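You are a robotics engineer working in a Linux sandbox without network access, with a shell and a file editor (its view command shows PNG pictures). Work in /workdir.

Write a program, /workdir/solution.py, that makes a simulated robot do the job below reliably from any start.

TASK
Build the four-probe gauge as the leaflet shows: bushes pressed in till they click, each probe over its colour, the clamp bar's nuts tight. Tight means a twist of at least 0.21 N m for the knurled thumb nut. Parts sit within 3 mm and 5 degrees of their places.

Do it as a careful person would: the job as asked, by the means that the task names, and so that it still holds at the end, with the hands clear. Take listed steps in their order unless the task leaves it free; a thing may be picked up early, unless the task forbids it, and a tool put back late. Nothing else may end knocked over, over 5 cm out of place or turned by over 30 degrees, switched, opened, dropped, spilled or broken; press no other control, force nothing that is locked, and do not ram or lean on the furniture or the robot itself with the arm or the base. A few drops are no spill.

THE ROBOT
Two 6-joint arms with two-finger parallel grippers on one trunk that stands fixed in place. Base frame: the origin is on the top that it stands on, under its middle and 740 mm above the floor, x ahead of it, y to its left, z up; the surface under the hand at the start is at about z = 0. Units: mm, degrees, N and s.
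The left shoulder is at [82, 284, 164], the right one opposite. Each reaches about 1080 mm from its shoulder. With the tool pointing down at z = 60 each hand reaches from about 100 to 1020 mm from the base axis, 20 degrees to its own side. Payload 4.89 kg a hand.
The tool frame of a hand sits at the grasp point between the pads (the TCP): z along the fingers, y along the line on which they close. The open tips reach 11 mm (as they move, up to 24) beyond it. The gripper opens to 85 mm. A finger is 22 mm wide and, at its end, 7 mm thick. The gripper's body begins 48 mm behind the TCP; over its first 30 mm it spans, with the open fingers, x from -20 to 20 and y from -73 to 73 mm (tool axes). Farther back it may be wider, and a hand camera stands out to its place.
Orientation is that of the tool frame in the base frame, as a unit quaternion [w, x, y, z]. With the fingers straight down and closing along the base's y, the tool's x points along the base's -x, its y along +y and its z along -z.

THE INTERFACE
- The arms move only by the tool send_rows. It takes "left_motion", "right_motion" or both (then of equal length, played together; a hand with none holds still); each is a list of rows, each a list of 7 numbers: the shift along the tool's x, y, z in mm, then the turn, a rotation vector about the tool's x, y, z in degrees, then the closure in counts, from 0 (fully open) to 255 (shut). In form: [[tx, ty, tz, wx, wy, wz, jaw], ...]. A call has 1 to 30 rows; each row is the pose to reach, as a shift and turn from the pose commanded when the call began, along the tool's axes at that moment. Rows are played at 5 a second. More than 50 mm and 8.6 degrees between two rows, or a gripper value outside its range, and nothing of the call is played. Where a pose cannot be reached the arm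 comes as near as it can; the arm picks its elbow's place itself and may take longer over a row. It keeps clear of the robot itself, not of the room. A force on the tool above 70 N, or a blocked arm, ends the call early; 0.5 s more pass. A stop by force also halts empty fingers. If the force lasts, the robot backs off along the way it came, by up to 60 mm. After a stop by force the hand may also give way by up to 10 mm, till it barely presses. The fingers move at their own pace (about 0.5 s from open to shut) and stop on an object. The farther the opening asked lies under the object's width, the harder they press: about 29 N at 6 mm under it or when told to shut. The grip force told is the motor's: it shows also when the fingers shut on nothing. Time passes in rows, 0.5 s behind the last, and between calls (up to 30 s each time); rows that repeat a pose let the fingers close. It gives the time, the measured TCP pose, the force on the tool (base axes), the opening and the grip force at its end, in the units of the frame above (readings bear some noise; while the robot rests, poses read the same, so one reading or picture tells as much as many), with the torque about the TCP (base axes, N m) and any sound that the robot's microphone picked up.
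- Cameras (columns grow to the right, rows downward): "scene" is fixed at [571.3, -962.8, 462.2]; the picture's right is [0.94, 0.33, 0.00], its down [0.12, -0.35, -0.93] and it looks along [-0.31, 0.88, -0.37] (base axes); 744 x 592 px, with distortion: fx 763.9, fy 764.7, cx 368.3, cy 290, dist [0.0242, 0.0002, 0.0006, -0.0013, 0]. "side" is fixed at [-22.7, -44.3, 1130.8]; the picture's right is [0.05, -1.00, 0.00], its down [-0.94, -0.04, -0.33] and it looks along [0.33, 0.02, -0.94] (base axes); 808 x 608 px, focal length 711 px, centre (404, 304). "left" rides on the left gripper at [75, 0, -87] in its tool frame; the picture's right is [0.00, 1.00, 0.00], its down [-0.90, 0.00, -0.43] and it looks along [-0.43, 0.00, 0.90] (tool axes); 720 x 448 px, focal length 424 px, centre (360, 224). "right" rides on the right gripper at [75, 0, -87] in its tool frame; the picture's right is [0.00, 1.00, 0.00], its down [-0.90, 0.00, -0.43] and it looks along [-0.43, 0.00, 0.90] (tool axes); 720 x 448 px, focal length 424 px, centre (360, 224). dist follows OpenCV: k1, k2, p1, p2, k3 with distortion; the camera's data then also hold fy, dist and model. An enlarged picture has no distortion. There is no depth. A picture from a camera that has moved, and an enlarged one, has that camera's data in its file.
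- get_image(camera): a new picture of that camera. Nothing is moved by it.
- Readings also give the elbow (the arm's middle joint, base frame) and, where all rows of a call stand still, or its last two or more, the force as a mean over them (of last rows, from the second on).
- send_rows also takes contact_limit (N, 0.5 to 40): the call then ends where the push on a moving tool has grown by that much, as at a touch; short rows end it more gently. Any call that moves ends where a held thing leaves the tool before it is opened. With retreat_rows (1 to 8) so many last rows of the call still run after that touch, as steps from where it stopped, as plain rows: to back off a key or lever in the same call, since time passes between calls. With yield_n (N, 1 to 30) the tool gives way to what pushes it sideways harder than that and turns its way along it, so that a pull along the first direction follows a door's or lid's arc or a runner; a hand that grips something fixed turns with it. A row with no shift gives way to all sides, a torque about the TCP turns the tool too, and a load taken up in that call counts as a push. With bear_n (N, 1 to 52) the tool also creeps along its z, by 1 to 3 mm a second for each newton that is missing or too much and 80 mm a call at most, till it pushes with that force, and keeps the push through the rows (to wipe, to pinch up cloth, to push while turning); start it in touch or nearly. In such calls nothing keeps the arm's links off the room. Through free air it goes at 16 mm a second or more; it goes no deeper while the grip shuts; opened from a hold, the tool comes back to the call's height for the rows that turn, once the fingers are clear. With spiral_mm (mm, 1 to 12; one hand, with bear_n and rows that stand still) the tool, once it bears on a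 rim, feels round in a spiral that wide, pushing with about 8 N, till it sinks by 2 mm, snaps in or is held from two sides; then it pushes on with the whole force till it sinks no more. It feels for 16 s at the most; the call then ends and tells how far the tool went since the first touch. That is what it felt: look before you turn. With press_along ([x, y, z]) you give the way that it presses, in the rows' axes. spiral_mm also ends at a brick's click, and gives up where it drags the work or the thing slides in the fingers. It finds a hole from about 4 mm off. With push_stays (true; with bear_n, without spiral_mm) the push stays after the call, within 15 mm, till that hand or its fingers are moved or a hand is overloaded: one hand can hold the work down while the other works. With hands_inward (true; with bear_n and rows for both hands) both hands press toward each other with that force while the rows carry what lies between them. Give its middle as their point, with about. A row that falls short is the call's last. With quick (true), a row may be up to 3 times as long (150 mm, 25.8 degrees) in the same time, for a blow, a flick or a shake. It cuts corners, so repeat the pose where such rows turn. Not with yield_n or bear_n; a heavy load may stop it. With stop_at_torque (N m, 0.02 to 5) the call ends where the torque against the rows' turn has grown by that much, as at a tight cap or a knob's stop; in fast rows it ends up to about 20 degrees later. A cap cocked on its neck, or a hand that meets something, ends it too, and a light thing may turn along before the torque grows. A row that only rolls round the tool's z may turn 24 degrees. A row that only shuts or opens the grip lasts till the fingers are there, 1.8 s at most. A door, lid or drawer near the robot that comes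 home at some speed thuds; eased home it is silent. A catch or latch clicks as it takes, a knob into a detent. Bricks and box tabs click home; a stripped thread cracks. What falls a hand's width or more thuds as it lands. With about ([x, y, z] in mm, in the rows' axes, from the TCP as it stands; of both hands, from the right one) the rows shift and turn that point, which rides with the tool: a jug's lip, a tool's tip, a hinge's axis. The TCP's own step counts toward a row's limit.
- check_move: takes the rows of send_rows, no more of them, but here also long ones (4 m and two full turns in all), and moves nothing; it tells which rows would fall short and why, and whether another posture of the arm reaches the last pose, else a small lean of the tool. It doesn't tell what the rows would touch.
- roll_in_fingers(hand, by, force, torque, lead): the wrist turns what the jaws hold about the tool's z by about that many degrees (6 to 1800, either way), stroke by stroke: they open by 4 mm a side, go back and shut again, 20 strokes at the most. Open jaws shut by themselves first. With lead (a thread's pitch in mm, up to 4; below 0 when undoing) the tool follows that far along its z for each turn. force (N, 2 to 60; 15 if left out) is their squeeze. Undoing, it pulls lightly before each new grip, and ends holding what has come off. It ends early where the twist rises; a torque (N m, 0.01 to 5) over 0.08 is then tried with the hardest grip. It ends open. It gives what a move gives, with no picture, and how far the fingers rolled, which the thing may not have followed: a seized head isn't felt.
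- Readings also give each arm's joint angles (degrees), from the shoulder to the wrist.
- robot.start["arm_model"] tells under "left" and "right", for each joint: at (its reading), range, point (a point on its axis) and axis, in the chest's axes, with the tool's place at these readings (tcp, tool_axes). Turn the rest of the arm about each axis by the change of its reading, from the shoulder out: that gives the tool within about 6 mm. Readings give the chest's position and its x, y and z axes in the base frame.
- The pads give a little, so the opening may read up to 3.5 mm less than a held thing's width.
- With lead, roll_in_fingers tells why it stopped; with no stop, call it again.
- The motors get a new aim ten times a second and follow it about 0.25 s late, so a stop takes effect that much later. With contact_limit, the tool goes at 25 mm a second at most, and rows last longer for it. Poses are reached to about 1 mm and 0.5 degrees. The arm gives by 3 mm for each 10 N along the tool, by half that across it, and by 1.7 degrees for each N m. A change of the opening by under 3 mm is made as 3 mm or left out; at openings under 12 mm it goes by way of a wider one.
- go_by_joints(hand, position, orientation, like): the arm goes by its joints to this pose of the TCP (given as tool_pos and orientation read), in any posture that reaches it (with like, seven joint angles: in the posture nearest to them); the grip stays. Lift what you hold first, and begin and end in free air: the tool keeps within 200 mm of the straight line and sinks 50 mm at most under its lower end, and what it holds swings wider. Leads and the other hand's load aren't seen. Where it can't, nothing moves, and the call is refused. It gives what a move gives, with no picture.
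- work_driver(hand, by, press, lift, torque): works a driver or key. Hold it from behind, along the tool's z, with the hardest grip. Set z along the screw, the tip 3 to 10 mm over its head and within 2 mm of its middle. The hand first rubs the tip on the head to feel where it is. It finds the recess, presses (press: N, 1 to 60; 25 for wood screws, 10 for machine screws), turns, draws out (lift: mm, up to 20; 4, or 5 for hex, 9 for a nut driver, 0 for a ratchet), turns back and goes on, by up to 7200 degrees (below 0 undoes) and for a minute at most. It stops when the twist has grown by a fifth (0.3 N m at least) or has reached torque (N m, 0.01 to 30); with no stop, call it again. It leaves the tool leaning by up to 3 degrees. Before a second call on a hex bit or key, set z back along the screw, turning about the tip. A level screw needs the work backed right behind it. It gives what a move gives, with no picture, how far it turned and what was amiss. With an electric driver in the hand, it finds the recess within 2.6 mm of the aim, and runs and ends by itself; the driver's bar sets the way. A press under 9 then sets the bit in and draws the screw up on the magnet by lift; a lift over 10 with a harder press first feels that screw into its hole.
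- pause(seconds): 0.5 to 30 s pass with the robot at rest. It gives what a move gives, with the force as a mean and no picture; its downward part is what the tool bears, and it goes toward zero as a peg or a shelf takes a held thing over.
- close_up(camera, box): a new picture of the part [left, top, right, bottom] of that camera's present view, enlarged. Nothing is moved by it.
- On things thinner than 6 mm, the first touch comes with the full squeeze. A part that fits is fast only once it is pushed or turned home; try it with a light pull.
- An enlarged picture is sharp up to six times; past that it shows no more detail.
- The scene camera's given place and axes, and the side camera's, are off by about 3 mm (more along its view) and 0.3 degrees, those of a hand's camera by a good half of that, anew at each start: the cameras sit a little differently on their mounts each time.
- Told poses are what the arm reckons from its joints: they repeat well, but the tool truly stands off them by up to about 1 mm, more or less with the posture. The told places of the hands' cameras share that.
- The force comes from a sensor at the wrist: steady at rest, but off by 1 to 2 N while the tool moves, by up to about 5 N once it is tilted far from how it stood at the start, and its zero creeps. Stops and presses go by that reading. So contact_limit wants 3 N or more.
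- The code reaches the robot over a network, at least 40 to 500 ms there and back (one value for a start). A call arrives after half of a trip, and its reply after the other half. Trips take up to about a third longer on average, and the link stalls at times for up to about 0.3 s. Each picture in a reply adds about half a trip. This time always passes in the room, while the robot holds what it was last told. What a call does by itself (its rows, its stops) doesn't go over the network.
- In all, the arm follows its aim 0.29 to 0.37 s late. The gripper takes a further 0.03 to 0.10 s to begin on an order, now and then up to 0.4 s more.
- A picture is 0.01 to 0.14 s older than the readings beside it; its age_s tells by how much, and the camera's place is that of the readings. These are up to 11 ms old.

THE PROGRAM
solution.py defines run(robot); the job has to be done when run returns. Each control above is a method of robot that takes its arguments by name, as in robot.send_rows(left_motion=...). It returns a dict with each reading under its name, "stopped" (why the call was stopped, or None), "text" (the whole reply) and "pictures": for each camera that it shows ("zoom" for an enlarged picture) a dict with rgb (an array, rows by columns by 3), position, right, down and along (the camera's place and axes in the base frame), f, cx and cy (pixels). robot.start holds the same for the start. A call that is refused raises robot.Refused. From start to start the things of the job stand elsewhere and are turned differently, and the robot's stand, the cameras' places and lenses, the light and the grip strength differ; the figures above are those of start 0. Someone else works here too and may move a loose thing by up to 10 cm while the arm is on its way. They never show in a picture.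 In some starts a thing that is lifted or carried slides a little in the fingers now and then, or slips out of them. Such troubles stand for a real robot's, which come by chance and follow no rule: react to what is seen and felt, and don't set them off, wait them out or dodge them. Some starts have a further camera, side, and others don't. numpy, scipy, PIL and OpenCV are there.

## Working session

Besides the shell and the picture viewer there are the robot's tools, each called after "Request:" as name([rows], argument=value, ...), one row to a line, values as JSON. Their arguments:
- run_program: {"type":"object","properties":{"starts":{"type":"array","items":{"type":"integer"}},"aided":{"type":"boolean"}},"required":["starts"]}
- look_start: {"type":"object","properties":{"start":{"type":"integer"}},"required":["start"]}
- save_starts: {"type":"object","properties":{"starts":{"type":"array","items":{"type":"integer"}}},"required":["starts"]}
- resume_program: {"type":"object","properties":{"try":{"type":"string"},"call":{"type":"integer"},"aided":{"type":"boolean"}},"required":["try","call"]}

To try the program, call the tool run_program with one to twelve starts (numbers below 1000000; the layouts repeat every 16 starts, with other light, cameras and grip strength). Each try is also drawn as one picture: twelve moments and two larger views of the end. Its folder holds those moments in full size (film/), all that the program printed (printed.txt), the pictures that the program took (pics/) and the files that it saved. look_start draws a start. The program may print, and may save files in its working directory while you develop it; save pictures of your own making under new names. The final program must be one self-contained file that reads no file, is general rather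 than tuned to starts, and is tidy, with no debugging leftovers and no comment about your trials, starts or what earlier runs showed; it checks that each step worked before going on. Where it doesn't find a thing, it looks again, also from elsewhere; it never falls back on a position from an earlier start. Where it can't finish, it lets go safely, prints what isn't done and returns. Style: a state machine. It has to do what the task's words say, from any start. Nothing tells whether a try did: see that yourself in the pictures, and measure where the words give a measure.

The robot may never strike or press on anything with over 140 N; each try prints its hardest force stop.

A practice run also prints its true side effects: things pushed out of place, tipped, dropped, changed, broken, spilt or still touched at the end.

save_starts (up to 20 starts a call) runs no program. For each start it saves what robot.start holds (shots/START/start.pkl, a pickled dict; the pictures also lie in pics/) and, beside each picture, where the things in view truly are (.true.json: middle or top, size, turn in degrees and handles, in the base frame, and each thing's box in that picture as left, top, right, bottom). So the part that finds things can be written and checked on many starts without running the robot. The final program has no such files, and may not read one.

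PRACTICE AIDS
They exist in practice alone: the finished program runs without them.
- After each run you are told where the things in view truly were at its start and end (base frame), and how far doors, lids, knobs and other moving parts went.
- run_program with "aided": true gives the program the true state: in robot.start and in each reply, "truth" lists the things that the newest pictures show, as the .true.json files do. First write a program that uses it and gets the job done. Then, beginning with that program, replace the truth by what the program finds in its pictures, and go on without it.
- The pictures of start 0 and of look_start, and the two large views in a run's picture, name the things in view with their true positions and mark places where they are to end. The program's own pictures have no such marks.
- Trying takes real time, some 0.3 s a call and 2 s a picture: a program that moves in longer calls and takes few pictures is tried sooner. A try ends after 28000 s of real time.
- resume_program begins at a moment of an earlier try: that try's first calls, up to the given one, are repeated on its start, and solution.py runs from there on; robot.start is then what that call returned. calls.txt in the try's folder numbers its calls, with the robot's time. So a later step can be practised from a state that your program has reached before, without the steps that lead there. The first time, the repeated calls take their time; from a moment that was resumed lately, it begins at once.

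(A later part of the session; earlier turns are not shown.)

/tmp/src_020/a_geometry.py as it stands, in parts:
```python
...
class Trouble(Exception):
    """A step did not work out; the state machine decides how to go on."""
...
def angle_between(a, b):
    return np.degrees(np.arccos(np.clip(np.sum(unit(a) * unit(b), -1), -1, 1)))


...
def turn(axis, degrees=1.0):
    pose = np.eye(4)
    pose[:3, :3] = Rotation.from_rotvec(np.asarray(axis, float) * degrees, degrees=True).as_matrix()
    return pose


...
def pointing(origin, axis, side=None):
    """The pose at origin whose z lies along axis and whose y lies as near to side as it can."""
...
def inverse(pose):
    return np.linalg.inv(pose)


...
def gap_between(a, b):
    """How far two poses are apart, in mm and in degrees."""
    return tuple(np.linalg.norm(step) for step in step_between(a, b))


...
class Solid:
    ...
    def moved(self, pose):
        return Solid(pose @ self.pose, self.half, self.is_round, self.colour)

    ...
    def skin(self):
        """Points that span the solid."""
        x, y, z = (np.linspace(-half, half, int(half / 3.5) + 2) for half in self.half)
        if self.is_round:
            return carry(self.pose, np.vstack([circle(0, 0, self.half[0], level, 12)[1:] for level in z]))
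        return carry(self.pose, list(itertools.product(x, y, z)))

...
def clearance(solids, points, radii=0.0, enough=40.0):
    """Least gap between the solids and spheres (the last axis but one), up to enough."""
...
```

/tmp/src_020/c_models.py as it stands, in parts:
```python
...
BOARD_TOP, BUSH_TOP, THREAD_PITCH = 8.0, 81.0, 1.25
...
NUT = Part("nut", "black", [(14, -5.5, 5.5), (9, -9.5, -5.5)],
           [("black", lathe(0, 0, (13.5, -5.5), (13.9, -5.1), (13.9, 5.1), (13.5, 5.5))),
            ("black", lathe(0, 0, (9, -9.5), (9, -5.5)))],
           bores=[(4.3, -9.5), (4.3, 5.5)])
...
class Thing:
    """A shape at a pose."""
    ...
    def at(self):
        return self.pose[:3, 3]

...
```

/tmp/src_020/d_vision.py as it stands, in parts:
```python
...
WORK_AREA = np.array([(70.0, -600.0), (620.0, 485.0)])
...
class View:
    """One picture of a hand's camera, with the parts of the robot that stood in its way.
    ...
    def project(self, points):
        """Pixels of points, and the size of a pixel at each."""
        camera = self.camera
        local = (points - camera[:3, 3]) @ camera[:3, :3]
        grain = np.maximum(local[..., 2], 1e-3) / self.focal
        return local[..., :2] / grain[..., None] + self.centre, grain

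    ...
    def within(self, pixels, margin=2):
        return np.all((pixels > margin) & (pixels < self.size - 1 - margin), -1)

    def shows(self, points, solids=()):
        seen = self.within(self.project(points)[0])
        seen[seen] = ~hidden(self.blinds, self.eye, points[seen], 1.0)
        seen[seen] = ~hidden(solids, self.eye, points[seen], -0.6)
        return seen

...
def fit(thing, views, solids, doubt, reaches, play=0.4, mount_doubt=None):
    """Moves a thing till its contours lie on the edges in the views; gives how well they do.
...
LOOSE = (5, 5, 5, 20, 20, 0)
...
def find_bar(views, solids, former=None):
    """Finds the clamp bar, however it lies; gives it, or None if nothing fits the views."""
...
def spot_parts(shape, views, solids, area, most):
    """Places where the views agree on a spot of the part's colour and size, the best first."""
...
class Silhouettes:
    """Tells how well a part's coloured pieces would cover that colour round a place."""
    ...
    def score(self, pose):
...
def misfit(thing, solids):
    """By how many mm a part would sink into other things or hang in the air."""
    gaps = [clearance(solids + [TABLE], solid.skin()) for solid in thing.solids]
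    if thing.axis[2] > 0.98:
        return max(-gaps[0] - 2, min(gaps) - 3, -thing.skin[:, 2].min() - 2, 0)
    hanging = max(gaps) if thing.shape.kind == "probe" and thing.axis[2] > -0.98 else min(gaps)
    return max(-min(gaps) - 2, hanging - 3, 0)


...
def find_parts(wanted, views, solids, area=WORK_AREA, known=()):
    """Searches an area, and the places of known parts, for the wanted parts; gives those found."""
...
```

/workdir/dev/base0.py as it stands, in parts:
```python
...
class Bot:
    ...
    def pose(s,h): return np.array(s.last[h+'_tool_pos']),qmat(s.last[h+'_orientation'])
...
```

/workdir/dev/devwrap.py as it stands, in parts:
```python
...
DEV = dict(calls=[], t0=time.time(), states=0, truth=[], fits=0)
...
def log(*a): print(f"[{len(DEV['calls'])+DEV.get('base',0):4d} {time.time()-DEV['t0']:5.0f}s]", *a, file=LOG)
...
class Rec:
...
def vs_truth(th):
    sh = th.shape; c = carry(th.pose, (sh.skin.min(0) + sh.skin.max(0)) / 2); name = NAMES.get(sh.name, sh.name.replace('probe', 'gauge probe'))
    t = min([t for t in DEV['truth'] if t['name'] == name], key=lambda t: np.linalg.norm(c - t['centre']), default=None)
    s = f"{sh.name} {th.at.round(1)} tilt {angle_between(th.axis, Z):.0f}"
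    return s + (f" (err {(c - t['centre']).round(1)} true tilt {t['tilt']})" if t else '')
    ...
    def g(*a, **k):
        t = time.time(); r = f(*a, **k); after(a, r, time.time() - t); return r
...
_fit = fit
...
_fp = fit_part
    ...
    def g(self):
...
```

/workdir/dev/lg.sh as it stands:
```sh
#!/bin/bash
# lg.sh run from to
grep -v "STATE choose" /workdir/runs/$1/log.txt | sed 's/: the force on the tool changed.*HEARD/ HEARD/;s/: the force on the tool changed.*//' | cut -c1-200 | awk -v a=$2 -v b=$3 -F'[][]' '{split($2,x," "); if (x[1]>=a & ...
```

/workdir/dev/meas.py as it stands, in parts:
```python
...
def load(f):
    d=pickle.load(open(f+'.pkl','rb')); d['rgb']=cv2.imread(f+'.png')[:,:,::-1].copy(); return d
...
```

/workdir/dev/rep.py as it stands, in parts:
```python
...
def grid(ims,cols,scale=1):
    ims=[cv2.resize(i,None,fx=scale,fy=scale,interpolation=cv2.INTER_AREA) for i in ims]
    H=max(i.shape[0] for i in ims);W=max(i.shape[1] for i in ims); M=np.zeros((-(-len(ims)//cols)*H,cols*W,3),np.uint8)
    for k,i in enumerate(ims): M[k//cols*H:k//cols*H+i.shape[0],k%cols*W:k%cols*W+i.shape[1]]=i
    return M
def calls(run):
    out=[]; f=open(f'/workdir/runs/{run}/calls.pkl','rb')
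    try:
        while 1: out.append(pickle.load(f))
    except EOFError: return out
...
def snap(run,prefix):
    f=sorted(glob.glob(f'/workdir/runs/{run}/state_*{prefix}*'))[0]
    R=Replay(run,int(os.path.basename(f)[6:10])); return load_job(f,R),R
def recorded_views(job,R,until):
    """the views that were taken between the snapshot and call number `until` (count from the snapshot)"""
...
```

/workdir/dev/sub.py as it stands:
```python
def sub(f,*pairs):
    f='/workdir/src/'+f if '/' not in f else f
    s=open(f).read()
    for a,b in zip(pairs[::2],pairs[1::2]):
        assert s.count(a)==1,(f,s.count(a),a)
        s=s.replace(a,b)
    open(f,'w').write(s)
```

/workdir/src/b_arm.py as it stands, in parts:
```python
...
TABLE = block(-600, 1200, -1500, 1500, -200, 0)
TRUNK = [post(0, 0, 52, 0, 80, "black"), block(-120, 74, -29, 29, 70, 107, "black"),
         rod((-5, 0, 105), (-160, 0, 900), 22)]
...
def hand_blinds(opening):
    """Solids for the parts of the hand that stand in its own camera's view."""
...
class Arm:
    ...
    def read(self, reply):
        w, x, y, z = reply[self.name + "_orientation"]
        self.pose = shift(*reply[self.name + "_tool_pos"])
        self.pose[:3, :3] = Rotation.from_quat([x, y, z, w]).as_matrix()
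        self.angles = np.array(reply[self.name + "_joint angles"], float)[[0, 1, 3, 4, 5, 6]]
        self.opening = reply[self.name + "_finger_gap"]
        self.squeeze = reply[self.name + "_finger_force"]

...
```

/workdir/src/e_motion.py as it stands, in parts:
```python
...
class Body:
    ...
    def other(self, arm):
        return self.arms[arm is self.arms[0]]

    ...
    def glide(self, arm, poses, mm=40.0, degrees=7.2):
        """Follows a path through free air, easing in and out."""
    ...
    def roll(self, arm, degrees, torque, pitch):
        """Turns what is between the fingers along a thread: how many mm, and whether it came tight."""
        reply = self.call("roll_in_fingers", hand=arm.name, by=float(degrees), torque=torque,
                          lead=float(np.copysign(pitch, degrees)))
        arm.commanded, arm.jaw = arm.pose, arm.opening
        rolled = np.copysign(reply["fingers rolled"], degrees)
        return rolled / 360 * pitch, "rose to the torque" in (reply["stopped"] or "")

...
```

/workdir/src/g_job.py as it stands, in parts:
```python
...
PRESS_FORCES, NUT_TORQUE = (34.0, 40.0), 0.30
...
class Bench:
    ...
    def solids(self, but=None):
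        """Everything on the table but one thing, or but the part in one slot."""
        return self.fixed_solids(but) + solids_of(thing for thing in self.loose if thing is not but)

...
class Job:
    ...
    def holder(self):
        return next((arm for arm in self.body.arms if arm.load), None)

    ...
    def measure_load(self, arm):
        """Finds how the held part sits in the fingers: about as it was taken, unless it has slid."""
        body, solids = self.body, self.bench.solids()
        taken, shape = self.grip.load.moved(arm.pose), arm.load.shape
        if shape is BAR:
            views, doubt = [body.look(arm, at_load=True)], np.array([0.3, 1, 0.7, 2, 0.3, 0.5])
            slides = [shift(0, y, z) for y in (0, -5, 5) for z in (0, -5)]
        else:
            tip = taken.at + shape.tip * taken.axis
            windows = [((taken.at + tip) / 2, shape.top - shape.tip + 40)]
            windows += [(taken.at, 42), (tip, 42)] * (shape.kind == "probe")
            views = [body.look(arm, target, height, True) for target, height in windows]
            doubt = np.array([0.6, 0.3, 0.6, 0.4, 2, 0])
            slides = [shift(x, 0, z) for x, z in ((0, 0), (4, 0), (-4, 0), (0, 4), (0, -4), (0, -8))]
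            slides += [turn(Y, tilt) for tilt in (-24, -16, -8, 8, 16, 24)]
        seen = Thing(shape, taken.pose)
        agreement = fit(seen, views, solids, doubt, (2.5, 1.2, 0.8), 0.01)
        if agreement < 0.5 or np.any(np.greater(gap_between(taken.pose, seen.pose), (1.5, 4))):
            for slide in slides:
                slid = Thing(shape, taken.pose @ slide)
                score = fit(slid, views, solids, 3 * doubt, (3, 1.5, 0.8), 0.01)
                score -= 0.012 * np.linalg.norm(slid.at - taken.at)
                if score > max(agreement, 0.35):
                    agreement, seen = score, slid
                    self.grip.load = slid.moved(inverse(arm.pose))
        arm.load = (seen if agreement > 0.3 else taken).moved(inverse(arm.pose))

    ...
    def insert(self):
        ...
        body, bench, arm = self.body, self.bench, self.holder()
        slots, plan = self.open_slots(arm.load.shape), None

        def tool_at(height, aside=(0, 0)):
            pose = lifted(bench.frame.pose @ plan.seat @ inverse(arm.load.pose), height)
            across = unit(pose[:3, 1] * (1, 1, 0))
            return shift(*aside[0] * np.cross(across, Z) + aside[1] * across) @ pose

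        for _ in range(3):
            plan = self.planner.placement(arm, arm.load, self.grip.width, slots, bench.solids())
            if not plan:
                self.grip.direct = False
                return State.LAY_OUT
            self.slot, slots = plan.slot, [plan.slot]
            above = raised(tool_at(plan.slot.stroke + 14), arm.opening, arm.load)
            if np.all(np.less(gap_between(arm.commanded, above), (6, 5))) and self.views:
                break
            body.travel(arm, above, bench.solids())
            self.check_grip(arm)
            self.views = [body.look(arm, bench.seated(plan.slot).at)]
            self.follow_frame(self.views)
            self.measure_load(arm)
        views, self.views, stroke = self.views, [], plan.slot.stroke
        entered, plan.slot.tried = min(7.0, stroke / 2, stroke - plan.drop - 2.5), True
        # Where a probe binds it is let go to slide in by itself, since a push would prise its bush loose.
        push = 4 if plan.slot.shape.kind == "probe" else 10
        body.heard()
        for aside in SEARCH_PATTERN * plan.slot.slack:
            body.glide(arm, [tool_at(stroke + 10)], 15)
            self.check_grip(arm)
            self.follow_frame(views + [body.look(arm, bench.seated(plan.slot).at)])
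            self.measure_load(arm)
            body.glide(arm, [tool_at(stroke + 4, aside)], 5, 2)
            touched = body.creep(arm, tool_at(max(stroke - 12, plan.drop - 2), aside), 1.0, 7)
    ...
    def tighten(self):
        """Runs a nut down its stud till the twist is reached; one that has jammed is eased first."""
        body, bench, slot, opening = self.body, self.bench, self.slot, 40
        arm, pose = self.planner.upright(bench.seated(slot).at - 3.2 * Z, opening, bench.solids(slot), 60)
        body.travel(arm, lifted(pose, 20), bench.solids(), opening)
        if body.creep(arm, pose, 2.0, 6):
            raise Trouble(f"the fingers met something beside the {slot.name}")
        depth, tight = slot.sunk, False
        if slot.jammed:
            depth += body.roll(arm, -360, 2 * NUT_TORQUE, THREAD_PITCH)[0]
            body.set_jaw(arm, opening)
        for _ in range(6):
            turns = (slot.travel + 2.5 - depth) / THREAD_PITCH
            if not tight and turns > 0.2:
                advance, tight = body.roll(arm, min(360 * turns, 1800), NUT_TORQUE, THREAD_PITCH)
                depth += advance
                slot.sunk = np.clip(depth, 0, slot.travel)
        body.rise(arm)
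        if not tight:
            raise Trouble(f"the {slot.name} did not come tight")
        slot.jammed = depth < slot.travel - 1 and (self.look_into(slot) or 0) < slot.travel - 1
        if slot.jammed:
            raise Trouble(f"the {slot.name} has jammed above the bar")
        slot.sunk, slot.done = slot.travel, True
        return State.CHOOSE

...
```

```bash
cd /workdir && dev/lg.sh 022_start41 405 494 | grep -v "fit refit" | cut -c1-230 | grep -n "nut\|TROUBLE\|STATE" | head -70
```

```text
2:[ 405  1618s] STATE examine nut at -102 mm
3:[ 411  1641s]       part 0.82 nut [ 300.6 -439.2   17.7] tilt 2 (err [-0.4 -0.1 -0.3] true tilt 0)
4:[ 411  1641s]       part 0.82 nut [ 300.6 -439.1   17.7] tilt 2 (err [-0.4 -0.1 -0.3] true tilt 0)
5:[ 411  1641s] STATE pick nut at -102 mm
7:[ 415  1661s]       fit pick q 0.61 moved [ 0.1  0.2 -0.7] 0.9deg nut [ 300.7 -439.    16.9] tilt 1 (err [-0.3  0.  -1.1] true tilt 0)
10:[ 419  1678s] STATE insert nut at -102 mm
12:[ 421  1685s] TROUBLE the right arm's move ended early: stopped in row 5 (right hand): the held thing left the tool; the commanded pose is now the measured one
13:[ 421  1685s] STATE recover nut at +102 mm
15:[ 422  1691s] STATE survey nut at +102 mm
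16:[ 447  1751s] STATE list_parts nut at +102 mm
17:[ 447  1752s]       part 0.83 nut [ 311.4 -369.3   14.9] tilt 174 (err [-0.7 -0.1  0.9] true tilt 180)
18:[ 447  1753s]       part 0.61 nut [ 284.6 -271.7   17.4] tilt 22 (err [-1.2 -0.6 -0.4] true tilt 0)
19:[ 447  1754s] STATE examine nut at -102 mm
20:[ 454  1786s]       part 0.80 nut [ 285.3 -271.8   17.7] tilt 1 (err [ 0.3 -0.8 -0.3] true tilt 0)
21:[ 454  1786s]       part 0.79 nut [ 285.3 -271.8   17.7] tilt 2 (err [ 0.3 -0.7 -0.3] true tilt 0)
22:[ 454  1786s] STATE pick nut at -102 mm
24:[ 458  1807s]       fit pick q 0.71 moved [-0.3  0.1 -0.5] 1.4deg nut [ 285.1 -271.7   17.2] tilt 0 (err [ 0.1 -0.7 -0.8] true tilt 0)
27:[ 462  1825s] STATE insert nut at -102 mm
28:[ 466  1839s]       load [-0.36 -0.06 17.06] axis [-0.02 -0.   -1.  ] lean 1.4 [0.79] nut [372.3 -59.2 168.2] tilt 2 (err [ 0.4 -0.2  0.2] true tilt 1)
29:[ 469  1846s]       load [-0.25 -0.07 16.91] axis [-0.02 -0.   -1.  ] lean 1.2 [0.78] nut [373.4 -59.8 153.7] tilt 0 (err [ 0.4  0.3 -0.3] true tilt 2)
33:[ 479  1895s] STATE confirm nut at +102 mm
34:[ 481  1898s]       fit depth_in q 0.91 moved [-0.1 -0.1  6. ] 1.6deg nut [373.2 -59.9 135.6] tilt 2 (err [ 0.3  0.1 -1.4] true tilt 0)
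35:[ 481  1898s]       fit depth_in q 0.87 moved [ 0.1 -0.1  2.6] 1.7deg nut [373.3 -59.9 136. ] tilt 2 (err [ 0.4  0.  -1. ] true tilt 0)
36:[ 481  1898s]       fit depth_in q 0.87 moved [ 0.1 -0.1 -1. ] 1.6deg nut [373.4 -60.  136.1] tilt 2 (err [ 0.4  0.  -0.9] true tilt 0)
37:[ 481  1898s] STATE tighten nut at +102 mm
45:[ 488  2273s] STATE examine nut at -102 mm
46:[ 494  2296s]       part 0.75 nut [ 311.9 -369.3   12.3] tilt 3 (err [-0.1 -0.3 -5.7] true tilt 180)
47:[ 494  2296s]       part 0.72 nut [ 311.9 -369.2   14.1] tilt 178 (err [-0.  -0.2  0.1] true tilt 180)
48:[ 494  2296s] STATE pick nut at -102 mm
```

```bash
cd /workdir && export OMP_NUM_THREADS=1 OPENBLAS_NUM_THREADS=1 && grep -h "part 0.*nut" runs/0[12]*/log.txt | grep -v "true tilt [0-5])" | awk '{$1="";$2="";print}' | sort | uniq | head -40; grep -l "nut.*true tilt 1[0-9][0-9]" runs/0[12]*/log.txt; cat > dev/nutflip.py <<'E'
exec(open('/workdir/dev/rep.py').read())
import re
for run in sys.argv[1:]:
    L=open(f'/workdir/runs/{run}/log.txt').read().splitlines()
    for k,l in enumerate(L):
        m=re.match(r'\[ *(\d+).*STATE examine nut',l)
        if not m: continue
        n=int(m[1]); n2=next(int(re.match(r'\[ *(\d+)',x)[1]) for x in L[k+1:] if 'STATE' in x)
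        try: job,R=snap(run,f'{n:04d}_examine')
        except Exception as e: print('skip',e); continue
        views=recorded_views(job,R,n2-n); part=job.part; solids=job.bench.solids(part)
        if len(views)<3 or part.shape is not NUT: continue
        t=min([t for t in DEV['truth'] if 'nut' in t['name']],key=lambda t:np.linalg.norm(part.at-t['centre']))
        sil=Silhouettes(NUT,views,solids,part.at); out=f"{run} {n} true tilt {t['tilt']} z {t['centre'][2]}"
        for axis in (Z,-Z):
            th=Thing(NUT,pointing(part.at,axis)); q=_fit(th,views,solids,LOOSE,(5,2.5,1.2),0.5); s=sil.score(th.pose)
            gaps=[float(clearance(solids+[TABLE],so.skin())) for so in th.solids]
            out+=f' | q {q:.2f} sil {s:.2f} z {th.at[2]:.1f} tilt {angle_between(th.axis,Z):3.0f} gap {min(gaps):4.1f}'
        print(out,flush=True)
E
(python3 dev/nutflip.py 022_start0 022_start4 022_start39 022_start40 022_start41 022_start42 022_start47 022_start33 > /tmp/n1.txt 2>&1 & python3 dev/nutflip.py 020_start12 020_start13 020_start14 020_start15 020_start2 020_start3 $(grep -l "nut.*true tilt 1[0-9][0-9]" runs/01*/log.txt | cut -d/ -f2) > /tmp/n2.txt 2>&1; wait); cat /tmp/n1.txt /tmp/n2.txt | cut -c1-170
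```

```text
  1058s] part 0.35 nut [ 218. -380.9 14.4] tilt 86 (err [-1. -0.9 0.4] true tilt 90)
  1058s] part 0.36 nut [117.1 374.8 12.1] tilt 58 (err [-101.9 754.8 -1.9] true tilt 90)
  1076s] part 0.77 nut [ 359. -332.9 13.7] tilt 43 (err [-0.4 0.1 0.3] true tilt 42)
  1076s] part 0.79 nut [ 359. -332.9 13.6] tilt 43 (err [-0.4 0.1 0.2] true tilt 42)
  1092s] part 0.43 nut [ 219.4 -379.7 15.9] tilt 88 (err [0.4 0.3 1.9] true tilt 90)
  1103s] part 0.41 nut [ 217.9 -380.9 11.7] tilt 85 (err [-1.1 -0.9 -2.3] true tilt 90)
  111s] part 0.51 nut [ 409.9 -274.8 6.3] tilt 157 (err [ 0.4 0.8 -2.9] true tilt 31)
  1127s] part 0.76 nut [ 397.8 -419.8 14.5] tilt 49 (err [-0.6 -0.6 0.2] true tilt 48)
  1168s] part 0.73 nut [ 285.5 -494.1 13.5] tilt 42 (err [0.5 0.3 0. ] true tilt 41)
  1168s] part 0.74 nut [ 285.4 -494.1 13.5] tilt 42 (err [ 0.5 0.3 -0. ] true tilt 41)
  1179s] part 0.67 nut [ 167.8 -277.9 13. ] tilt 56 (err [-2.2 0.1 1. ] true tilt 42)
  1180s] part 0.34 nut [ 299. -112.2 93.8] tilt 61 (err [117. 85.8 79.8] true tilt 90)
  1180s] part 0.50 nut [ 184.5 -196.7 7.1] tilt 9 (err [ 2.5 1.3 -6.9] true tilt 90)
  1195s] part 0.62 nut [ 181. -198.2 6.3] tilt 3 (err [-1. -0.2 -7.7] true tilt 90)
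  1206s] part 0.75 nut [ 410.6 -275.4 13. ] tilt 32 (err [ 0.5 -0.5 0.3] true tilt 32)
  1206s] part 0.77 nut [ 410.6 -275.4 12.9] tilt 32 (err [ 0.5 -0.5 0.2] true tilt 32)
  1235s] part 0.48 nut [ 183.2 -197.6 5.2] tilt 9 (err [ 1.2 0.4 -8.8] true tilt 90)
  1235s] part 0.66 nut [ 167.7 -277.7 12.5] tilt 55 (err [-2.3 0.3 0.5] true tilt 42)
  1236s] part 0.31 nut [ 296.3 -111.4 95.9] tilt 12 (err [114.3 86.6 81.9] true tilt 90)
  1249s] part 0.59 nut [ 179.9 -197.5 7.1] tilt 1 (err [-2.1 0.5 -6.9] true tilt 90)
  1272s] part 0.77 nut [ 409.8 -423.9 13.5] tilt 43 (err [-0.5 0.3 0. ] true tilt 42)
  1272s] part 0.77 nut [ 409.8 -423.9 13.5] tilt 43 (err [-0.5 0.3 0.1] true tilt 42)
  1288s] part 0.68 nut [ 167.6 -278. 13.2] tilt 56 (err [-2.4 0. 1.2] true tilt 42)
  1289s] part 0.51 nut [ 182.7 -198.5 10. ] tilt 26 (err [ 0.7 -0.5 -4. ] true tilt 90)
  1304s] part 0.58 nut [ 181.3 -197.3 8.3] tilt 17 (err [-0.7 0.7 -5.7] true tilt 90)
  138s] part 0.57 nut [ 285.8 -495. 7.5] tilt 138 (err [-0.2 -3.4 -3. ] true tilt 41)
  148s] part 0.66 nut [ 167.5 -277.7 10.3] tilt 27 (err [-2.5 0.3 -1.7] true tilt 42)
  148s] part 0.79 nut [ 267.7 -245. 10.3] tilt 15 (err [ 0.2 1. -0.6] true tilt 13)
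  149s] part 0.89 nut [ 358.4 -332.8 13.8] tilt 43 (err [-1. 0.2 0.4] true tilt 42)
  151s] part 0.70 nut [ 409.3 -423.6 13.8] tilt 44 (err [-1. 0.6 0.3] true tilt 43)
  152s] part 0.92 nut [ 229.2 -302.2 14.1] tilt 47 (err [-0.3 0.7 0.7] true tilt 44)
  1622s] part 0.63 nut [ 230.6 -302.8 13.7] tilt 44 (err [ 0.9 -0. 0.3] true tilt 44)
  1622s] part 0.70 nut [ 230.3 -302.8 13.9] tilt 44 (err [ 0.7 -0. 0.5] true tilt 44)
  174s] part 0.83 nut [ 404.6 -446.3 13.1] tilt 39 (err [ 0.4 -0. 0.6] true tilt 38)
  1752s] part 0.83 nut [ 311.4 -369.3 14.9] tilt 174 (err [-0.7 -0.1 0.9] true tilt 180)
  1753s] part 0.69 nut [ 398. -420. 14.2] tilt 49 (err [-0.5 -0.7 -0.1] true tilt 48)
  181s] part 0.76 nut [ 398. -420. 14.2] tilt 49 (err [-0.5 -0.8 -0.1] true tilt 48)
  1966s] part 0.73 nut [ 398.3 -419.8 14.2] tilt 47 (err [-0.1 -0.5 -0.2] true tilt 47)
  1966s] part 0.75 nut [ 398.3 -419.8 14.1] tilt 47 (err [-0.1 -0.6 -0.3] true tilt 47)
  1969s] part 0.77 nut [ 409.8 -275.3 12.9] tilt 33 (err [-0.2 -0.4 0.2] true tilt 32)
runs/013_start2/log.txt
runs/022_start41/log.txt
022_start0 502 true tilt 0 z 16.0 | q 0.81 sil 0.84 z 16.3 tilt   3 gap -1.7 | q 0.64 sil 0.84 z 16.4 tilt 176 gap  1.8
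022_start0 541 true tilt 0 z 16.0 | q 0.80 sil 0.81 z 16.0 tilt   3 gap -1.9 | q 0.62 sil 0.81 z 16.0 tilt 176 gap  1.7
022_start4 447 true tilt 0 z 16.0 | q 0.74 sil 0.87 z 16.3 tilt   2 gap -1.3 | q 0.57 sil 0.87 z 16.5 tilt 174 gap  1.8
022_start4 486 true tilt 42 z 12.0 | q 0.38 sil 0.83 z 13.1 tilt   4 gap -1.8 | q 0.37 sil 0.83 z 12.3 tilt 178 gap -0.7
022_start4 507 true tilt 0 z 8.0 | q 0.32 sil 0.61 z 16.0 tilt   5 gap  5.7 | q 0.23 sil 0.68 z 13.6 tilt 176 gap  7.1
022_start39 424 true tilt 0 z 16.0 | q 0.72 sil 0.86 z 16.3 tilt   1 gap -1.3 | q 0.56 sil 0.87 z 16.7 tilt 172 gap  1.4
022_start39 463 true tilt 41 z 12.0 | q 0.35 sil 0.76 z 13.2 tilt   5 gap -0.7 | q 0.29 sil 0.75 z 13.3 tilt 176 gap -1.0
022_start40 441 true tilt 0 z 16.0 | q 0.32 sil 0.59 z 23.0 tilt   5 gap  5.1 | q 0.34 sil 0.68 z 21.3 tilt 178 gap  8.1
022_start40 480 true tilt 0 z 16.0 | q 0.82 sil 0.87 z 16.3 tilt   2 gap -1.4 | q 0.64 sil 0.87 z 16.5 tilt 176 gap  2.3
022_start41 405 true tilt 0 z 16.0 | q 0.77 sil 0.85 z 16.2 tilt   2 gap -1.3 | q 0.63 sil 0.86 z 16.3 tilt 176 gap  2.3
022_start41 447 true tilt 0 z 16.0 | q 0.72 sil 0.87 z 16.0 tilt   1 gap -1.7 | q 0.50 sil 0.87 z 16.0 tilt 175 gap  1.4
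022_start41 488 true tilt 180 z 16.0 | q 0.64 sil 0.88 z 12.3 tilt   3 gap -3.6 | q 0.58 sil 0.88 z 12.1 tilt 178 gap -1.7
022_start41 660 true tilt 180 z 128.0 | q 0.27 sil 0.21 z 137.1 tilt  16 gap -1.3 | q 0.26 sil 0.25 z 134.2 tilt 174 gap  0.9
022_start42 406 true tilt 0 z 16.0 | q 0.76 sil 0.83 z 16.7 tilt   3 gap -0.9 | q 0.59 sil 0.83 z 16.7 tilt 176 gap  2.7
022_start42 445 true tilt 32 z 11.0 | q 0.63 sil 0.92 z 11.9 tilt  32 gap -0.9 | q 0.35 sil 0.90 z 11.0 tilt 165 gap  0.8
022_start47 509 true tilt 0 z 16.0 | q 0.70 sil 0.75 z 16.4 tilt   3 gap -1.1 | q 0.54 sil 0.75 z 16.5 tilt 177 gap  2.4
022_start47 549 true tilt 47 z 13.0 | q 0.28 sil 0.82 z 13.5 tilt  11 gap -0.3 | q 0.23 sil 0.78 z 15.0 tilt 174 gap  0.1
022_start33 440 true tilt 44 z 12.0 | q 0.37 sil 0.56 z 14.3 tilt   5 gap -0.3 | q 0.41 sil 0.57 z 14.1 tilt 172 gap -1.0
022_start33 460 true tilt 0 z 8.0 | q 0.32 sil 0.62 z 17.3 tilt   6 gap  7.0 | q 0.31 sil 0.73 z 15.2 tilt 178 gap  9.2
022_start33 499 true tilt 42 z 12.0 | q 0.28 sil 0.84 z 12.5 tilt   8 gap -1.5 | q 0.29 sil 0.82 z 12.9 tilt 175 gap -1.8
020_start12 367 true tilt 0 z 16.0 | q 0.66 sil 0.74 z 16.6 tilt   2 gap -1.2 | q 0.50 sil 0.76 z 17.3 tilt 170 gap  1.7
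020_start12 403 true tilt 0 z 16.0 | q 0.76 sil 0.77 z 16.4 tilt   4 gap -1.5 | q 0.59 sil 0.77 z 16.4 tilt 176 gap  2.1
020_start12 443 true tilt 0 z 16.0 | q 0.76 sil 0.75 z 16.5 tilt   3 gap -1.4 | q 0.59 sil 0.75 z 16.5 tilt 176 gap  2.2
020_start13 408 true tilt 0 z 16.0 | q 0.70 sil 0.83 z 16.3 tilt   2 gap -1.3 | q 0.55 sil 0.84 z 16.6 tilt 171 gap  1.2
020_start13 447 true tilt 0 z 16.0 | q 0.78 sil 0.91 z 16.7 tilt   1 gap -0.9 | q 0.62 sil 0.90 z 16.7 tilt 176 gap  2.5
020_start14 461 true tilt 0 z 16.0 | q 0.81 sil 0.90 z 17.0 tilt   2 gap -0.6 | q 0.64 sil 0.90 z 17.0 tilt 176 gap  2.9
020_start14 500 true tilt 38 z 11.0 | q 0.29 sil 0.85 z 12.1 tilt   5 gap -2.5 | q 0.27 sil 0.85 z 11.9 tilt 174 gap -3.0
020_start15 432 true tilt 0 z 16.0 | q 0.74 sil 0.86 z 16.4 tilt   2 gap -1.1 | q 0.57 sil 0.86 z 16.4 tilt 176 gap  2.1
020_start15 472 true tilt 47 z 13.0 | q 0.27 sil 0.71 z 13.6 tilt   6 gap -0.9 | q 0.28 sil 0.70 z 14.0 tilt 172 gap -1.4
020_start2 410 true tilt 0 z 16.0 | q 0.67 sil 0.87 z 16.0 tilt   1 gap -2.0 | q 0.51 sil 0.87 z 16.3 tilt 173 gap  0.9
020_start2 449 true tilt 0 z 16.0 | q 0.78 sil 0.79 z 15.5 tilt   3 gap -2.4 | q 0.61 sil 0.79 z 15.6 tilt 176 gap  1.2
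020_start3 454 true tilt 0 z 16.0 | q 0.80 sil 0.83 z 16.0 tilt   3 gap -1.6 | q 0.63 sil 0.83 z 16.0 tilt 176 gap  1.9
020_start3 494 true tilt 0 z 16.0 | q 0.73 sil 0.96 z 16.7 tilt   2 gap -1.1 | q 0.55 sil 0.96 z 17.0 tilt 174 gap  2.2
013_start2 356 true tilt 0 z 16.0 | q 0.76 sil 0.78 z 16.1 tilt   3 gap -2.4 | q 0.60 sil 0.78 z 16.1 tilt 176 gap  1.2
013_start2 413 true tilt 0 z 16.0 | q 0.71 sil 0.89 z 16.7 tilt   1 gap -0.3 | q 0.48 sil 0.89 z 16.5 tilt 172 gap  1.9
013_start2 470 true tilt 180 z 16.0 | q 0.54 sil 0.78 z 12.4 tilt   8 gap -4.0 | q 0.78 sil 0.77 z 11.8 tilt 179 gap -1.9
013_start2 531 true tilt 0 z 8.0 | q 0.66 sil 1.01 z 8.8 tilt   1 gap -0.9 | q 0.44 sil 1.02 z 7.3 tilt 173 gap  0.1
013_start2 613 true tilt 90 z 14.0 | q 0.27 sil 0.27 z 12.8 tilt   4 gap  1.1 | q 0.30 sil 0.28 z 13.4 tilt 173 gap  2.1
```

```bash
cd /workdir && export OMP_NUM_THREADS=1 OPENBLAS_NUM_THREADS=1 && python3 - <<'E'
exec(open('/workdir/dev/sub.py').read())
sub('d_vision.py',
"""    if thing.axis[2] > 0.98:
        return max(-gaps[0] - 2""","""    if thing.shape is NUT:
        # Black on black, its collar hardly shows; so its height has to tell which way up it lies.
        return 1.5 * abs(min(gaps))
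    if thing.axis[2] > 0.98:
        return max(-gaps[0] - 2""")
E
cat > dev/nutload.py <<'E'
exec(open('/workdir/dev/rep.py').read())
import re
ims=[]
for run in sys.argv[1:]:
    L=open(f'/workdir/runs/{run}/log.txt').read().splitlines()
    for k,l in enumerate(L):
        m=re.match(r'\[ *(\d+).*STATE insert nut',l)
        if not m: continue
        n=int(m[1]); job,R=snap(run,f'{n:04d}_insert'); arm=job.holder()
        for name,kw,r in R.calls[R.n:R.n+8]:
            if name=='close_up':
                o=job.body.other(arm); p=list(r['pictures'].values())[0]; taken=job.grip.load.moved(arm.pose)
                v=View(dict(p,rgb=cv2.imdecode(p['rgb'],1)),arm,[s.moved(arm.pose) for s in hand_blinds(arm.opening)]+TRUNK,125)
                t=min([t for t in r['truth'] if 'nut' in t['name']],key=lambda t:np.linalg.norm(taken.at-t['centre']))
                out=f"{run} {n} true tilt {t['tilt']}"
                for flip in (0,180):
                    th=Thing(NUT,taken.pose@turn(Y,flip)); q=_fit(th,[v],job.bench.solids(),np.array([0.6, 0.3, 0.6, 0.4, 2, 0]),(2.5,1.2,0.8),0.01); out+=f' {q:.2f}'
                print(out,flush=True); ims.append(v.rgb.astype(np.uint8)[...,::-1]); break
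            elif name!='get_image':
                for a in job.body.arms: a.read(r)
cv2.imwrite('/tmp/a.png',grid(ims[:8],4,0.45))
E
python3 dev/nutload.py 022_start41 022_start0 022_start4 022_start39 022_start40 022_start42 022_start47 022_start33 2>&1 | cut -c1-150
```

```text
022_start41 462 true tilt 1 0.78 0.51
022_start41 501 true tilt 177 0.61 0.67
022_start0 515 true tilt 3 0.83 0.48
022_start0 554 true tilt 3 0.86 0.55
022_start4 460 true tilt 1 0.73 0.53
022_start4 523 true tilt 0 0.71 0.44
022_start39 437 true tilt 1 0.77 0.50
022_start39 476 true tilt 1 0.75 0.68
022_start40 454 true tilt 0 0.30 0.16
022_start40 493 true tilt 1 0.86 0.48
022_start42 419 true tilt 2 0.64 0.54
022_start42 458 true tilt 2 0.89 0.35
022_start47 523 true tilt 1 0.82 0.46
022_start47 562 true tilt 2 0.88 0.42
022_start33 473 true tilt 3 0.72 0.51
022_start33 512 true tilt 2 0.89 0.45
```

View /tmp/a.png

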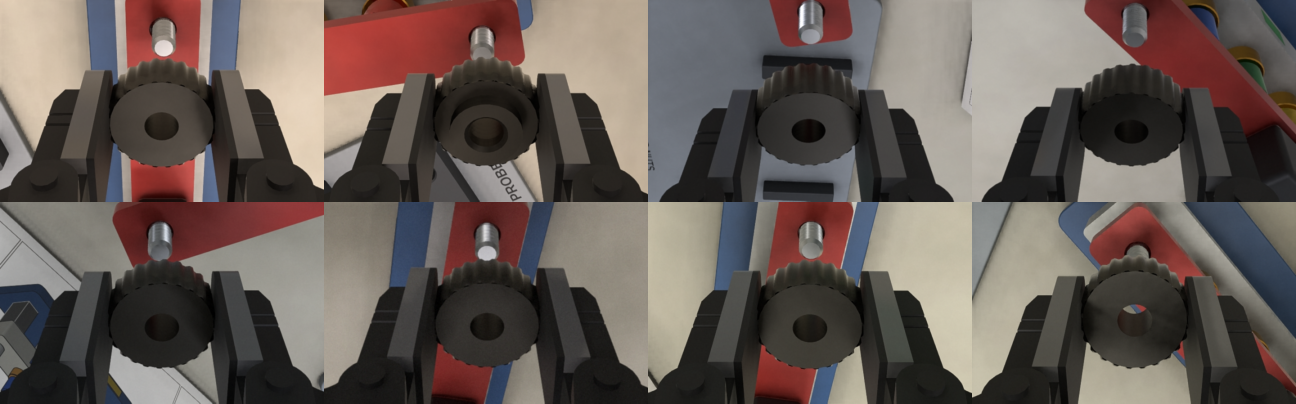

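```bash
cd /workdir && export OMP_NUM_THREADS=1 OPENBLAS_NUM_THREADS=1 && python3 - <<'E'
exec(open('/workdir/dev/sub.py').read())
sub('g_job.py',
"""        agreement = fit(seen, views, solids, doubt, (2.5, 1.2, 0.8), 0.01)
        if agreement < 0.5 or""",
"""        agreement = fit(seen, views, solids, doubt, (2.5, 1.2, 0.8), 0.01)
        if shape is NUT:
            flipped = Thing(shape, taken.pose @ turn(Y, 180))
            if fit(flipped, views, solids, doubt, (2.5, 1.2, 0.8), 0.01) > max(agreement + 0.02, 0.55):
                self.grip.load = arm.load = flipped.moved(inverse(arm.pose))
                return
        if agreement < 0.5 or""",
"""        for _ in range(3):
            plan = self.planner""","""        for _ in range(4):
            plan = self.planner""",
"""            self.measure_load(arm)
        views, self.views""","""            self.measure_load(arm)
        else:
            raise Trouble(f"the {arm.load.shape.name} does not sit still in the fingers")
        views, self.views""",
"""            self.measure_load(arm)
            body.glide(arm, [tool_at(stroke + 4, aside)], 5, 2)
""","""            self.measure_load(arm)
            if np.any(np.greater(gap_between(arm.commanded, tool_at(stroke + 10)), (12, 8))):
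                raise Trouble(f"the {arm.load.shape.name} has slid in the fingers")
            body.glide(arm, [tool_at(stroke + 4, aside)], 5, 2)
""")
E
grep -h "  load" runs/02[02]*/log.txt | wc -l
python3 - <<'E'
# how large were the changes between consecutive load measurements of one insertion?
import glob,re,numpy as np
for f in sorted(glob.glob('/workdir/runs/0[12][0256]_*/log.txt')):
    last=None;k=0
    for l in open(f):
        if 'STATE' in l: last=None;k=0
        m=re.search(r'  load \[(.*?)\] axis \[(.*?)\]',l)
        if m:
            p,a=(np.array(g.split(),float) for g in m.groups());k+=1
            if last is not None:
                d=np.linalg.norm(p-last[0]); an=np.degrees(np.arccos(min(1,a@last[1]/np.linalg.norm(a)/np.linalg.norm(last[1]))))
                if d>3 or an>5: print(f.split('/')[-2],l[:6],k,round(d,1),round(an,1),l[l.find('] ',l.find('lean'))+2:][:60].strip())
            last=p,a
E
```

```text
498
020_start0 [ 183  3 0.7 5.6 bush [330.7 -65.2 179.4] tilt 5 (err [ 0.  -0.2 -0.6] true t
020_start14 [ 287  3 1.3 9.2 yellow probe [257.2 -80.1 229.3] tilt 9 (err [0.  3.6 1.7] t
020_start14 [ 292  4 3.0 9.2 yellow probe [257.1 -77.6 160. ] tilt 9 (err [-0.6  0.6 -0.7
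020_start3 [ 286  4 6.4 0.8 yellow probe [335.  -51.1 155.9] tilt 1 (err [1.6 0.7 2.9] t
020_start4 [ 346  2 2.1 15.1 bush [ 268.4 -111.8  180.9] tilt 15 (err [ 0.4 -0.4 -0.9] tr
```

```bash
cd /workdir && export OMP_NUM_THREADS=1 OPENBLAS_NUM_THREADS=1 && python3 - <<'E'
exec(open('/workdir/dev/sub.py').read())
sub('g_job.py',
"""        for _ in range(6):
            turns = (slot.travel + 2.5 - depth) / THREAD_PITCH
            if not tight and turns > 0.2:
                advance, tight = body.roll(arm, min(360 * turns, 1800), NUT_TORQUE, THREAD_PITCH)
                depth += advance
                slot.sunk = np.clip(depth, 0, slot.travel)
""","""        for _ in range(6):
            turns = (slot.travel + 2.5 - depth) / THREAD_PITCH
            if tight or turns < 0.2 or arm.opening < 10:
                break
            advance, tight = body.roll(arm, min(360 * turns, 1800), NUT_TORQUE, THREAD_PITCH)
            depth += advance
            slot.sunk = np.clip(depth, 0, slot.travel)
""")
E
cat > dev/nutex.py <<'E'
exec(open('/workdir/dev/rep.py').read())
import re
fit_part=_fp; fit=_fit
for run in sys.argv[1:]:
    L=open(f'/workdir/runs/{run}/log.txt').read().splitlines()
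    for k,l in enumerate(L):
        m=re.match(r'\[ *(\d+).*STATE (examine nut|list_parts)',l)
        if not m: continue
        n=int(m[1])
        if m[2]=='list_parts':
            job,R=snap(run,f'{n:04d}_list_parts'); wanted=[s.shape for s in job.bench.slots if not s.filled and s.shape is NUT]
            bar=find_bar(job.views,job.bench.solids()) if not job.bench.slots[8].filled else None
            found=find_parts(wanted,job.views,job.bench.solids()+(bar.solids if bar else []))
            print(run,n,'survey',len(wanted),[vs_truth(f)[4:] for f in found],flush=True); continue
        n2=next(int(re.match(r'\[ *(\d+)',x)[1]) for x in L[k+1:] if 'STATE' in x)
        job,R=snap(run,f'{n:04d}_examine'); views=recorded_views(job,R,n2-n); part=job.part
        found=find_parts([NUT],views,job.bench.solids(part),part.at[:2]+[[-40],[40]],[part])
        print(run,n,[vs_truth(f)[4:] for f in found],flush=True)
E
(python3 dev/nutex.py 022_start0 022_start4 022_start39 022_start40 022_start41 > /tmp/n1.txt 2>&1 & python3 dev/nutex.py 022_start42 022_start47 022_start33 020_start14 020_start15 > /tmp/n2.txt 2>&1; wait); cat /tmp/n1.txt /tmp/n2.txt | sed 's/  */ /g' | cut -c1-200
```

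```text
022_start0 47 survey 2 ['[ 244.4 -269.4 17.9] tilt 3 (err [-0.5 -0.4 -0.1] true tilt 0)', '[ 273.3 -444.8 17.7] tilt 2 (err [-0.7 0.3 -0.3] true tilt 0)']
022_start0 210 survey 2 ['[ 244.6 -268.4 18.5] tilt 4 (err [-0.4 0.7 0.5] true tilt 0)', '[ 273.5 -445.1 18. ] tilt 1 (err [-0.5 -0.1 0. ] true tilt 0)']
022_start0 433 survey 2 ['[ 244.6 -268.4 18.5] tilt 3 (err [-0.4 0.7 0.5] true tilt 0)', '[ 273.1 -444.6 18. ] tilt 2 (err [-0.9 0.4 -0. ] true tilt 0)']
022_start0 502 ['[ 245.6 -269.2 18. ] tilt 3 (err [ 0.7 -0.1 0. ] true tilt 0)']
022_start0 541 ['[ 274. -445. 17.9] tilt 3 (err [ 0.1 0.1 -0.1] true tilt 0)']
022_start4 48 survey 2 ['[ 168.3 -277.7 13.7] tilt 44 (err [-0.3 0.1 0.3] true tilt 42)', '[ 347.5 -380.1 18.8] tilt 8 (err [ 0.8 -0.2 0.8] true tilt 0)']
022_start4 447 ['[ 347.1 -380.3 17.8] tilt 2 (err [ 0.2 -0.2 -0.2] true tilt 0)']
022_start4 486 ['[ 168.3 -277.9 13.6] tilt 43 (err [-0.4 -0.2 0.2] true tilt 42)']
022_start4 507 ['[230. 18.6 9.9] tilt 1 (err [ 0.1 -0.4 -0.1] true tilt 0)']
022_start39 47 survey 2 ['[ 284.9 -494. 13.8] tilt 42 (err [-1.1 0.4 0.3] true tilt 41)', '[ 319.5 -326.4 17.9] tilt 3 (err [-0.5 0.7 -0.1] true tilt 0)']
022_start39 424 ['[ 320.1 -326.8 17.8] tilt 1 (err [ 0.1 0.3 -0.2] true tilt 0)']
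022_start39 463 ['[ 285.7 -494.1 13.6] tilt 42 (err [-0.3 0.2 0.1] true tilt 41)']
022_start40 48 survey 2 ['[ 339.7 -191.2 17.9] tilt 4 (err [-0.4 -0.1 -0.1] true tilt 0)']
022_start40 441 ['[ 340.6 -425.2 17.4] tilt 2 (err [ 0.7 -0.1 -0.6] true tilt 0)']
022_start40 480 ['[ 340.3 -190.7 17.8] tilt 2 (err [ 0.4 0.3 -0.2] true tilt 0)']
022_start41 48 survey 2 ['[ 300.2 -438.9 17.9] tilt 3 (err [-0.8 0.2 -0.1] true tilt 0)', '[ 284.5 -271.3 17.9] tilt 4 (err [-0.6 -0.2 -0.1] true tilt 0)']
022_start41 405 ['[ 300.6 -439.2 17.7] tilt 2 (err [-0.4 -0.1 -0.3] true tilt 0)']
022_start41 447 survey 2 ['[ 311.4 -369.2 14.9] tilt 174 (err [-0.7 -0.1 0.9] true tilt 180)', '[ 284.6 -271.7 17.5] tilt 22 (err [-1.2 -0.6 -0.4] true tilt 0)']
022_start41 447 ['[ 285.3 -271.8 17.7] tilt 1 (err [ 0.3 -0.8 -0.3] true tilt 0)']
022_start41 488 ['[ 312.1 -369.2 14. ] tilt 178 (err [ 0.1 -0.2 0. ] true tilt 180)']
022_start41 562 survey 0 []
022_start41 593 survey 1 []
022_start41 628 survey 0 []
022_start41 660 survey 1 []
022_start41 660 []
022_start41 691 survey 1 []
022_start41 730 survey 0 []
022_start41 761 survey 1 []
022_start41 792 survey 1 []
022_start41 823 survey 1 []
022_start42 50 survey 2 ['[ 282. -442.6 17.4] tilt 2 (err [ 0. -0.5 -0.6] true tilt 0)', '[ 409.7 -275. 12.9] tilt 34 (err [-0.4 -0.2 0.3] true tilt 31)']
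022_start42 406 ['[ 282.1 -442.4 17.6] tilt 3 (err [ 0.2 -0.3 -0.4] true tilt 0)']
022_start42 445 ['[ 409.8 -275.3 12.8] tilt 33 (err [-0.3 -0.4 0.1] true tilt 32)']
022_start47 46 survey 2 ['[ 402. -335.6 17.2] tilt 3 (err [-0.1 -0.7 -0.8] true tilt 0)', '[ 399.1 -419.7 10.5] tilt 48 (err [ 0.6 -0.5 -3.8] true tilt 48)']
022_start47 171 survey 2 ['[ 401.6 -335.5 18.5] tilt 6 (err [-0.6 -0.4 0.5] true tilt 0)', '[ 397.9 -419.5 14.3] tilt 49 (err [-0.6 -0.3 0. ] true tilt 48)']
022_start47 442 survey 2 ['[ 402.1 -335.6 17.7] tilt 5 (err [-0.1 -0.5 -0.3] true tilt 0)', '[ 398. -420. 14.2] tilt 49 (err [-0.5 -0.7 -0.1] true tilt 48)']
022_start47 509 ['[ 402.1 -335.6 17.6] tilt 3 (err [ 0.1 -0.5 -0.4] true tilt 0)']
022_start47 549 ['[ 397.9 -419.8 14.1] tilt 47 (err [-0.5 -0.6 -0.3] true tilt 47)']
022_start33 47 survey 2 ['[ 229.7 -303.2 14. ] tilt 47 (err [ 0.1 -0.4 0.7] true tilt 44)', '[ 409.7 -424.1 13.9] tilt 44 (err [-0.7 0.1 0.5] true tilt 43)']
022_start33 440 ['[ 230.3 -302.8 13.9] tilt 44 (err [ 0.7 -0. 0.5] true tilt 44)']
022_start33 460 ['[156. -27.1 10. ] tilt 2 (err [ 0.1 -0.1 -0. ] true tilt 0)']
022_start33 499 ['[ 409.9 -424.5 13.8] tilt 43 (err [-0.4 -0.3 0.3] true tilt 42)']
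020_start14 48 survey 2 ['[ 253.9 -252.4 17.5] tilt 2 (err [-0.1 0.5 -0.5] true tilt 0)', '[ 404.7 -446.3 13.2] tilt 39 (err [ 0.4 -0.1 0.6] true tilt 38)']
020_start14 84 survey 2 ['[ 253.4 -252.9 17.8] tilt 2 (err [-0.6 0.1 -0.2] true tilt 0)', '[ 404.3 -446.1 13.2] tilt 40 (err [0. 0.1 0.7] true tilt 38)']
020_start14 461 ['[ 253.9 -252.6 17.7] tilt 2 (err [-0.1 0.5 -0.3] true tilt 0)']
020_start14 500 ['[ 404.8 -446.3 13.2] tilt 39 (err [ 0.6 -0.1 0.6] true tilt 38)']
020_start15 47 survey 2 ['[ 402.5 -335.8 17.6] tilt 3 (err [ 0.4 -0.7 -0.4] true tilt 0)', '[ 397.9 -420. 14.3] tilt 49 (err [-0.5 -0.8 -0. ] true tilt 48)']
020_start15 326 survey 2 ['[ 402.2 -335.6 17.6] tilt 4 (err [ 0.1 -0.6 -0.3] true tilt 0)', '[ 397.8 -419.8 14.5] tilt 49 (err [-0.6 -0.6 0.2] true tilt 48)']
020_start15 432 ['[ 402.8 -335.9 17.6] tilt 2 (err [ 0.7 -0.8 -0.4] true tilt 0)']
020_start15 472 ['[ 398.3 -419.8 14.1] tilt 47 (err [-0.1 -0.6 -0.3] true tilt 47)']
```

```bash
cd /workdir && export OMP_NUM_THREADS=1 OPENBLAS_NUM_THREADS=1 && dev/lg.sh 022_start40 48 48 | grep nut; python3 - <<'E'
exec(open('/workdir/dev/rep.py').read())
job,R=snap('022_start40','0048_list_parts')
bar=find_bar(job.views,job.bench.solids()); S=job.bench.solids()+bar.solids
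for p in spot_parts(NUT,job.views,S,WORK_AREA,4):
    r=_fp(NUT,job.views,S,p); print(p,sum(v.shows(p[None],S)[0] for v in job.views),r[0],r[1] and (vs_truth(r[1]),misfit(r[1],S)))
ims=[]
for v in job.views:
    p=np.array([340,-425,16.]); px=v.project(p)[0]
    if v.within(px[None],-20)[0]:
        im=cv2.getRectSubPix(v.rgb,(140,140),tuple(px)).astype(np.uint8)[...,::-1]; ims.append(cv2.resize(im,None,fx=2,fy=2)); print(v.shows(p[None],S),px)
cv2.imwrite('/tmp/a.png',grid(ims,4))
E
```

```text
[  48   279s]       part 0.91 nut [ 339.7 -191.2   17.9] tilt 4 (err [-0.4 -0.1 -0.1] true tilt 0)
[  48   282s]       part 0.39 nut [ 336.7 -426.4   24.1] tilt 143 (err [-4.4 -1.7  9.7] true tilt 0)
[  48   284s]       part 0.36 nut [546.3 -41.5 105.4] tilt 139 (err [207.5 148.9  91. ] true tilt 0)
[ 342.18 -192.33   16.  ] 13 0.9064423688751677 ('nut [ 339.7 -191.2   17.9] tilt 4 (err [-0.4 -0.1 -0.1] true tilt 0)', np.float64(0.19729965503515157))
[ 334.62 -428.28   20.  ] 4 0.3140111448961127 ('nut [ 333.1 -428.9   18.9] tilt 94 (err [-4.9 -4.3  3. ] true tilt 0)', np.float64(1.8158048252312597))
[548.02 -41.61 104.  ] 2 0.1704435457741097 ('nut [546.4 -41.5 105.4] tilt 139 (err [207.6 148.9  90.9] true tilt 0)', np.float64(11.110427374383487))
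[ 520.55 -191.34   68.  ] 6 -0.31637606511720395 ('nut [ 522.5 -190.4   69. ] tilt 34 (err [181.6   1.2  51.3] true tilt 0)', np.float64(17.072197874485187))
[ True] [364.42  98.72]
[ True] [149.91  99.04]
[False] [166.7  294.89]
[ True] [365.   295.36]
[False] [ -8.84 373.41]
[False] [462.24 464.69]
[False] [ 15.71 388.83]
[False] [601.85 432.93]
```

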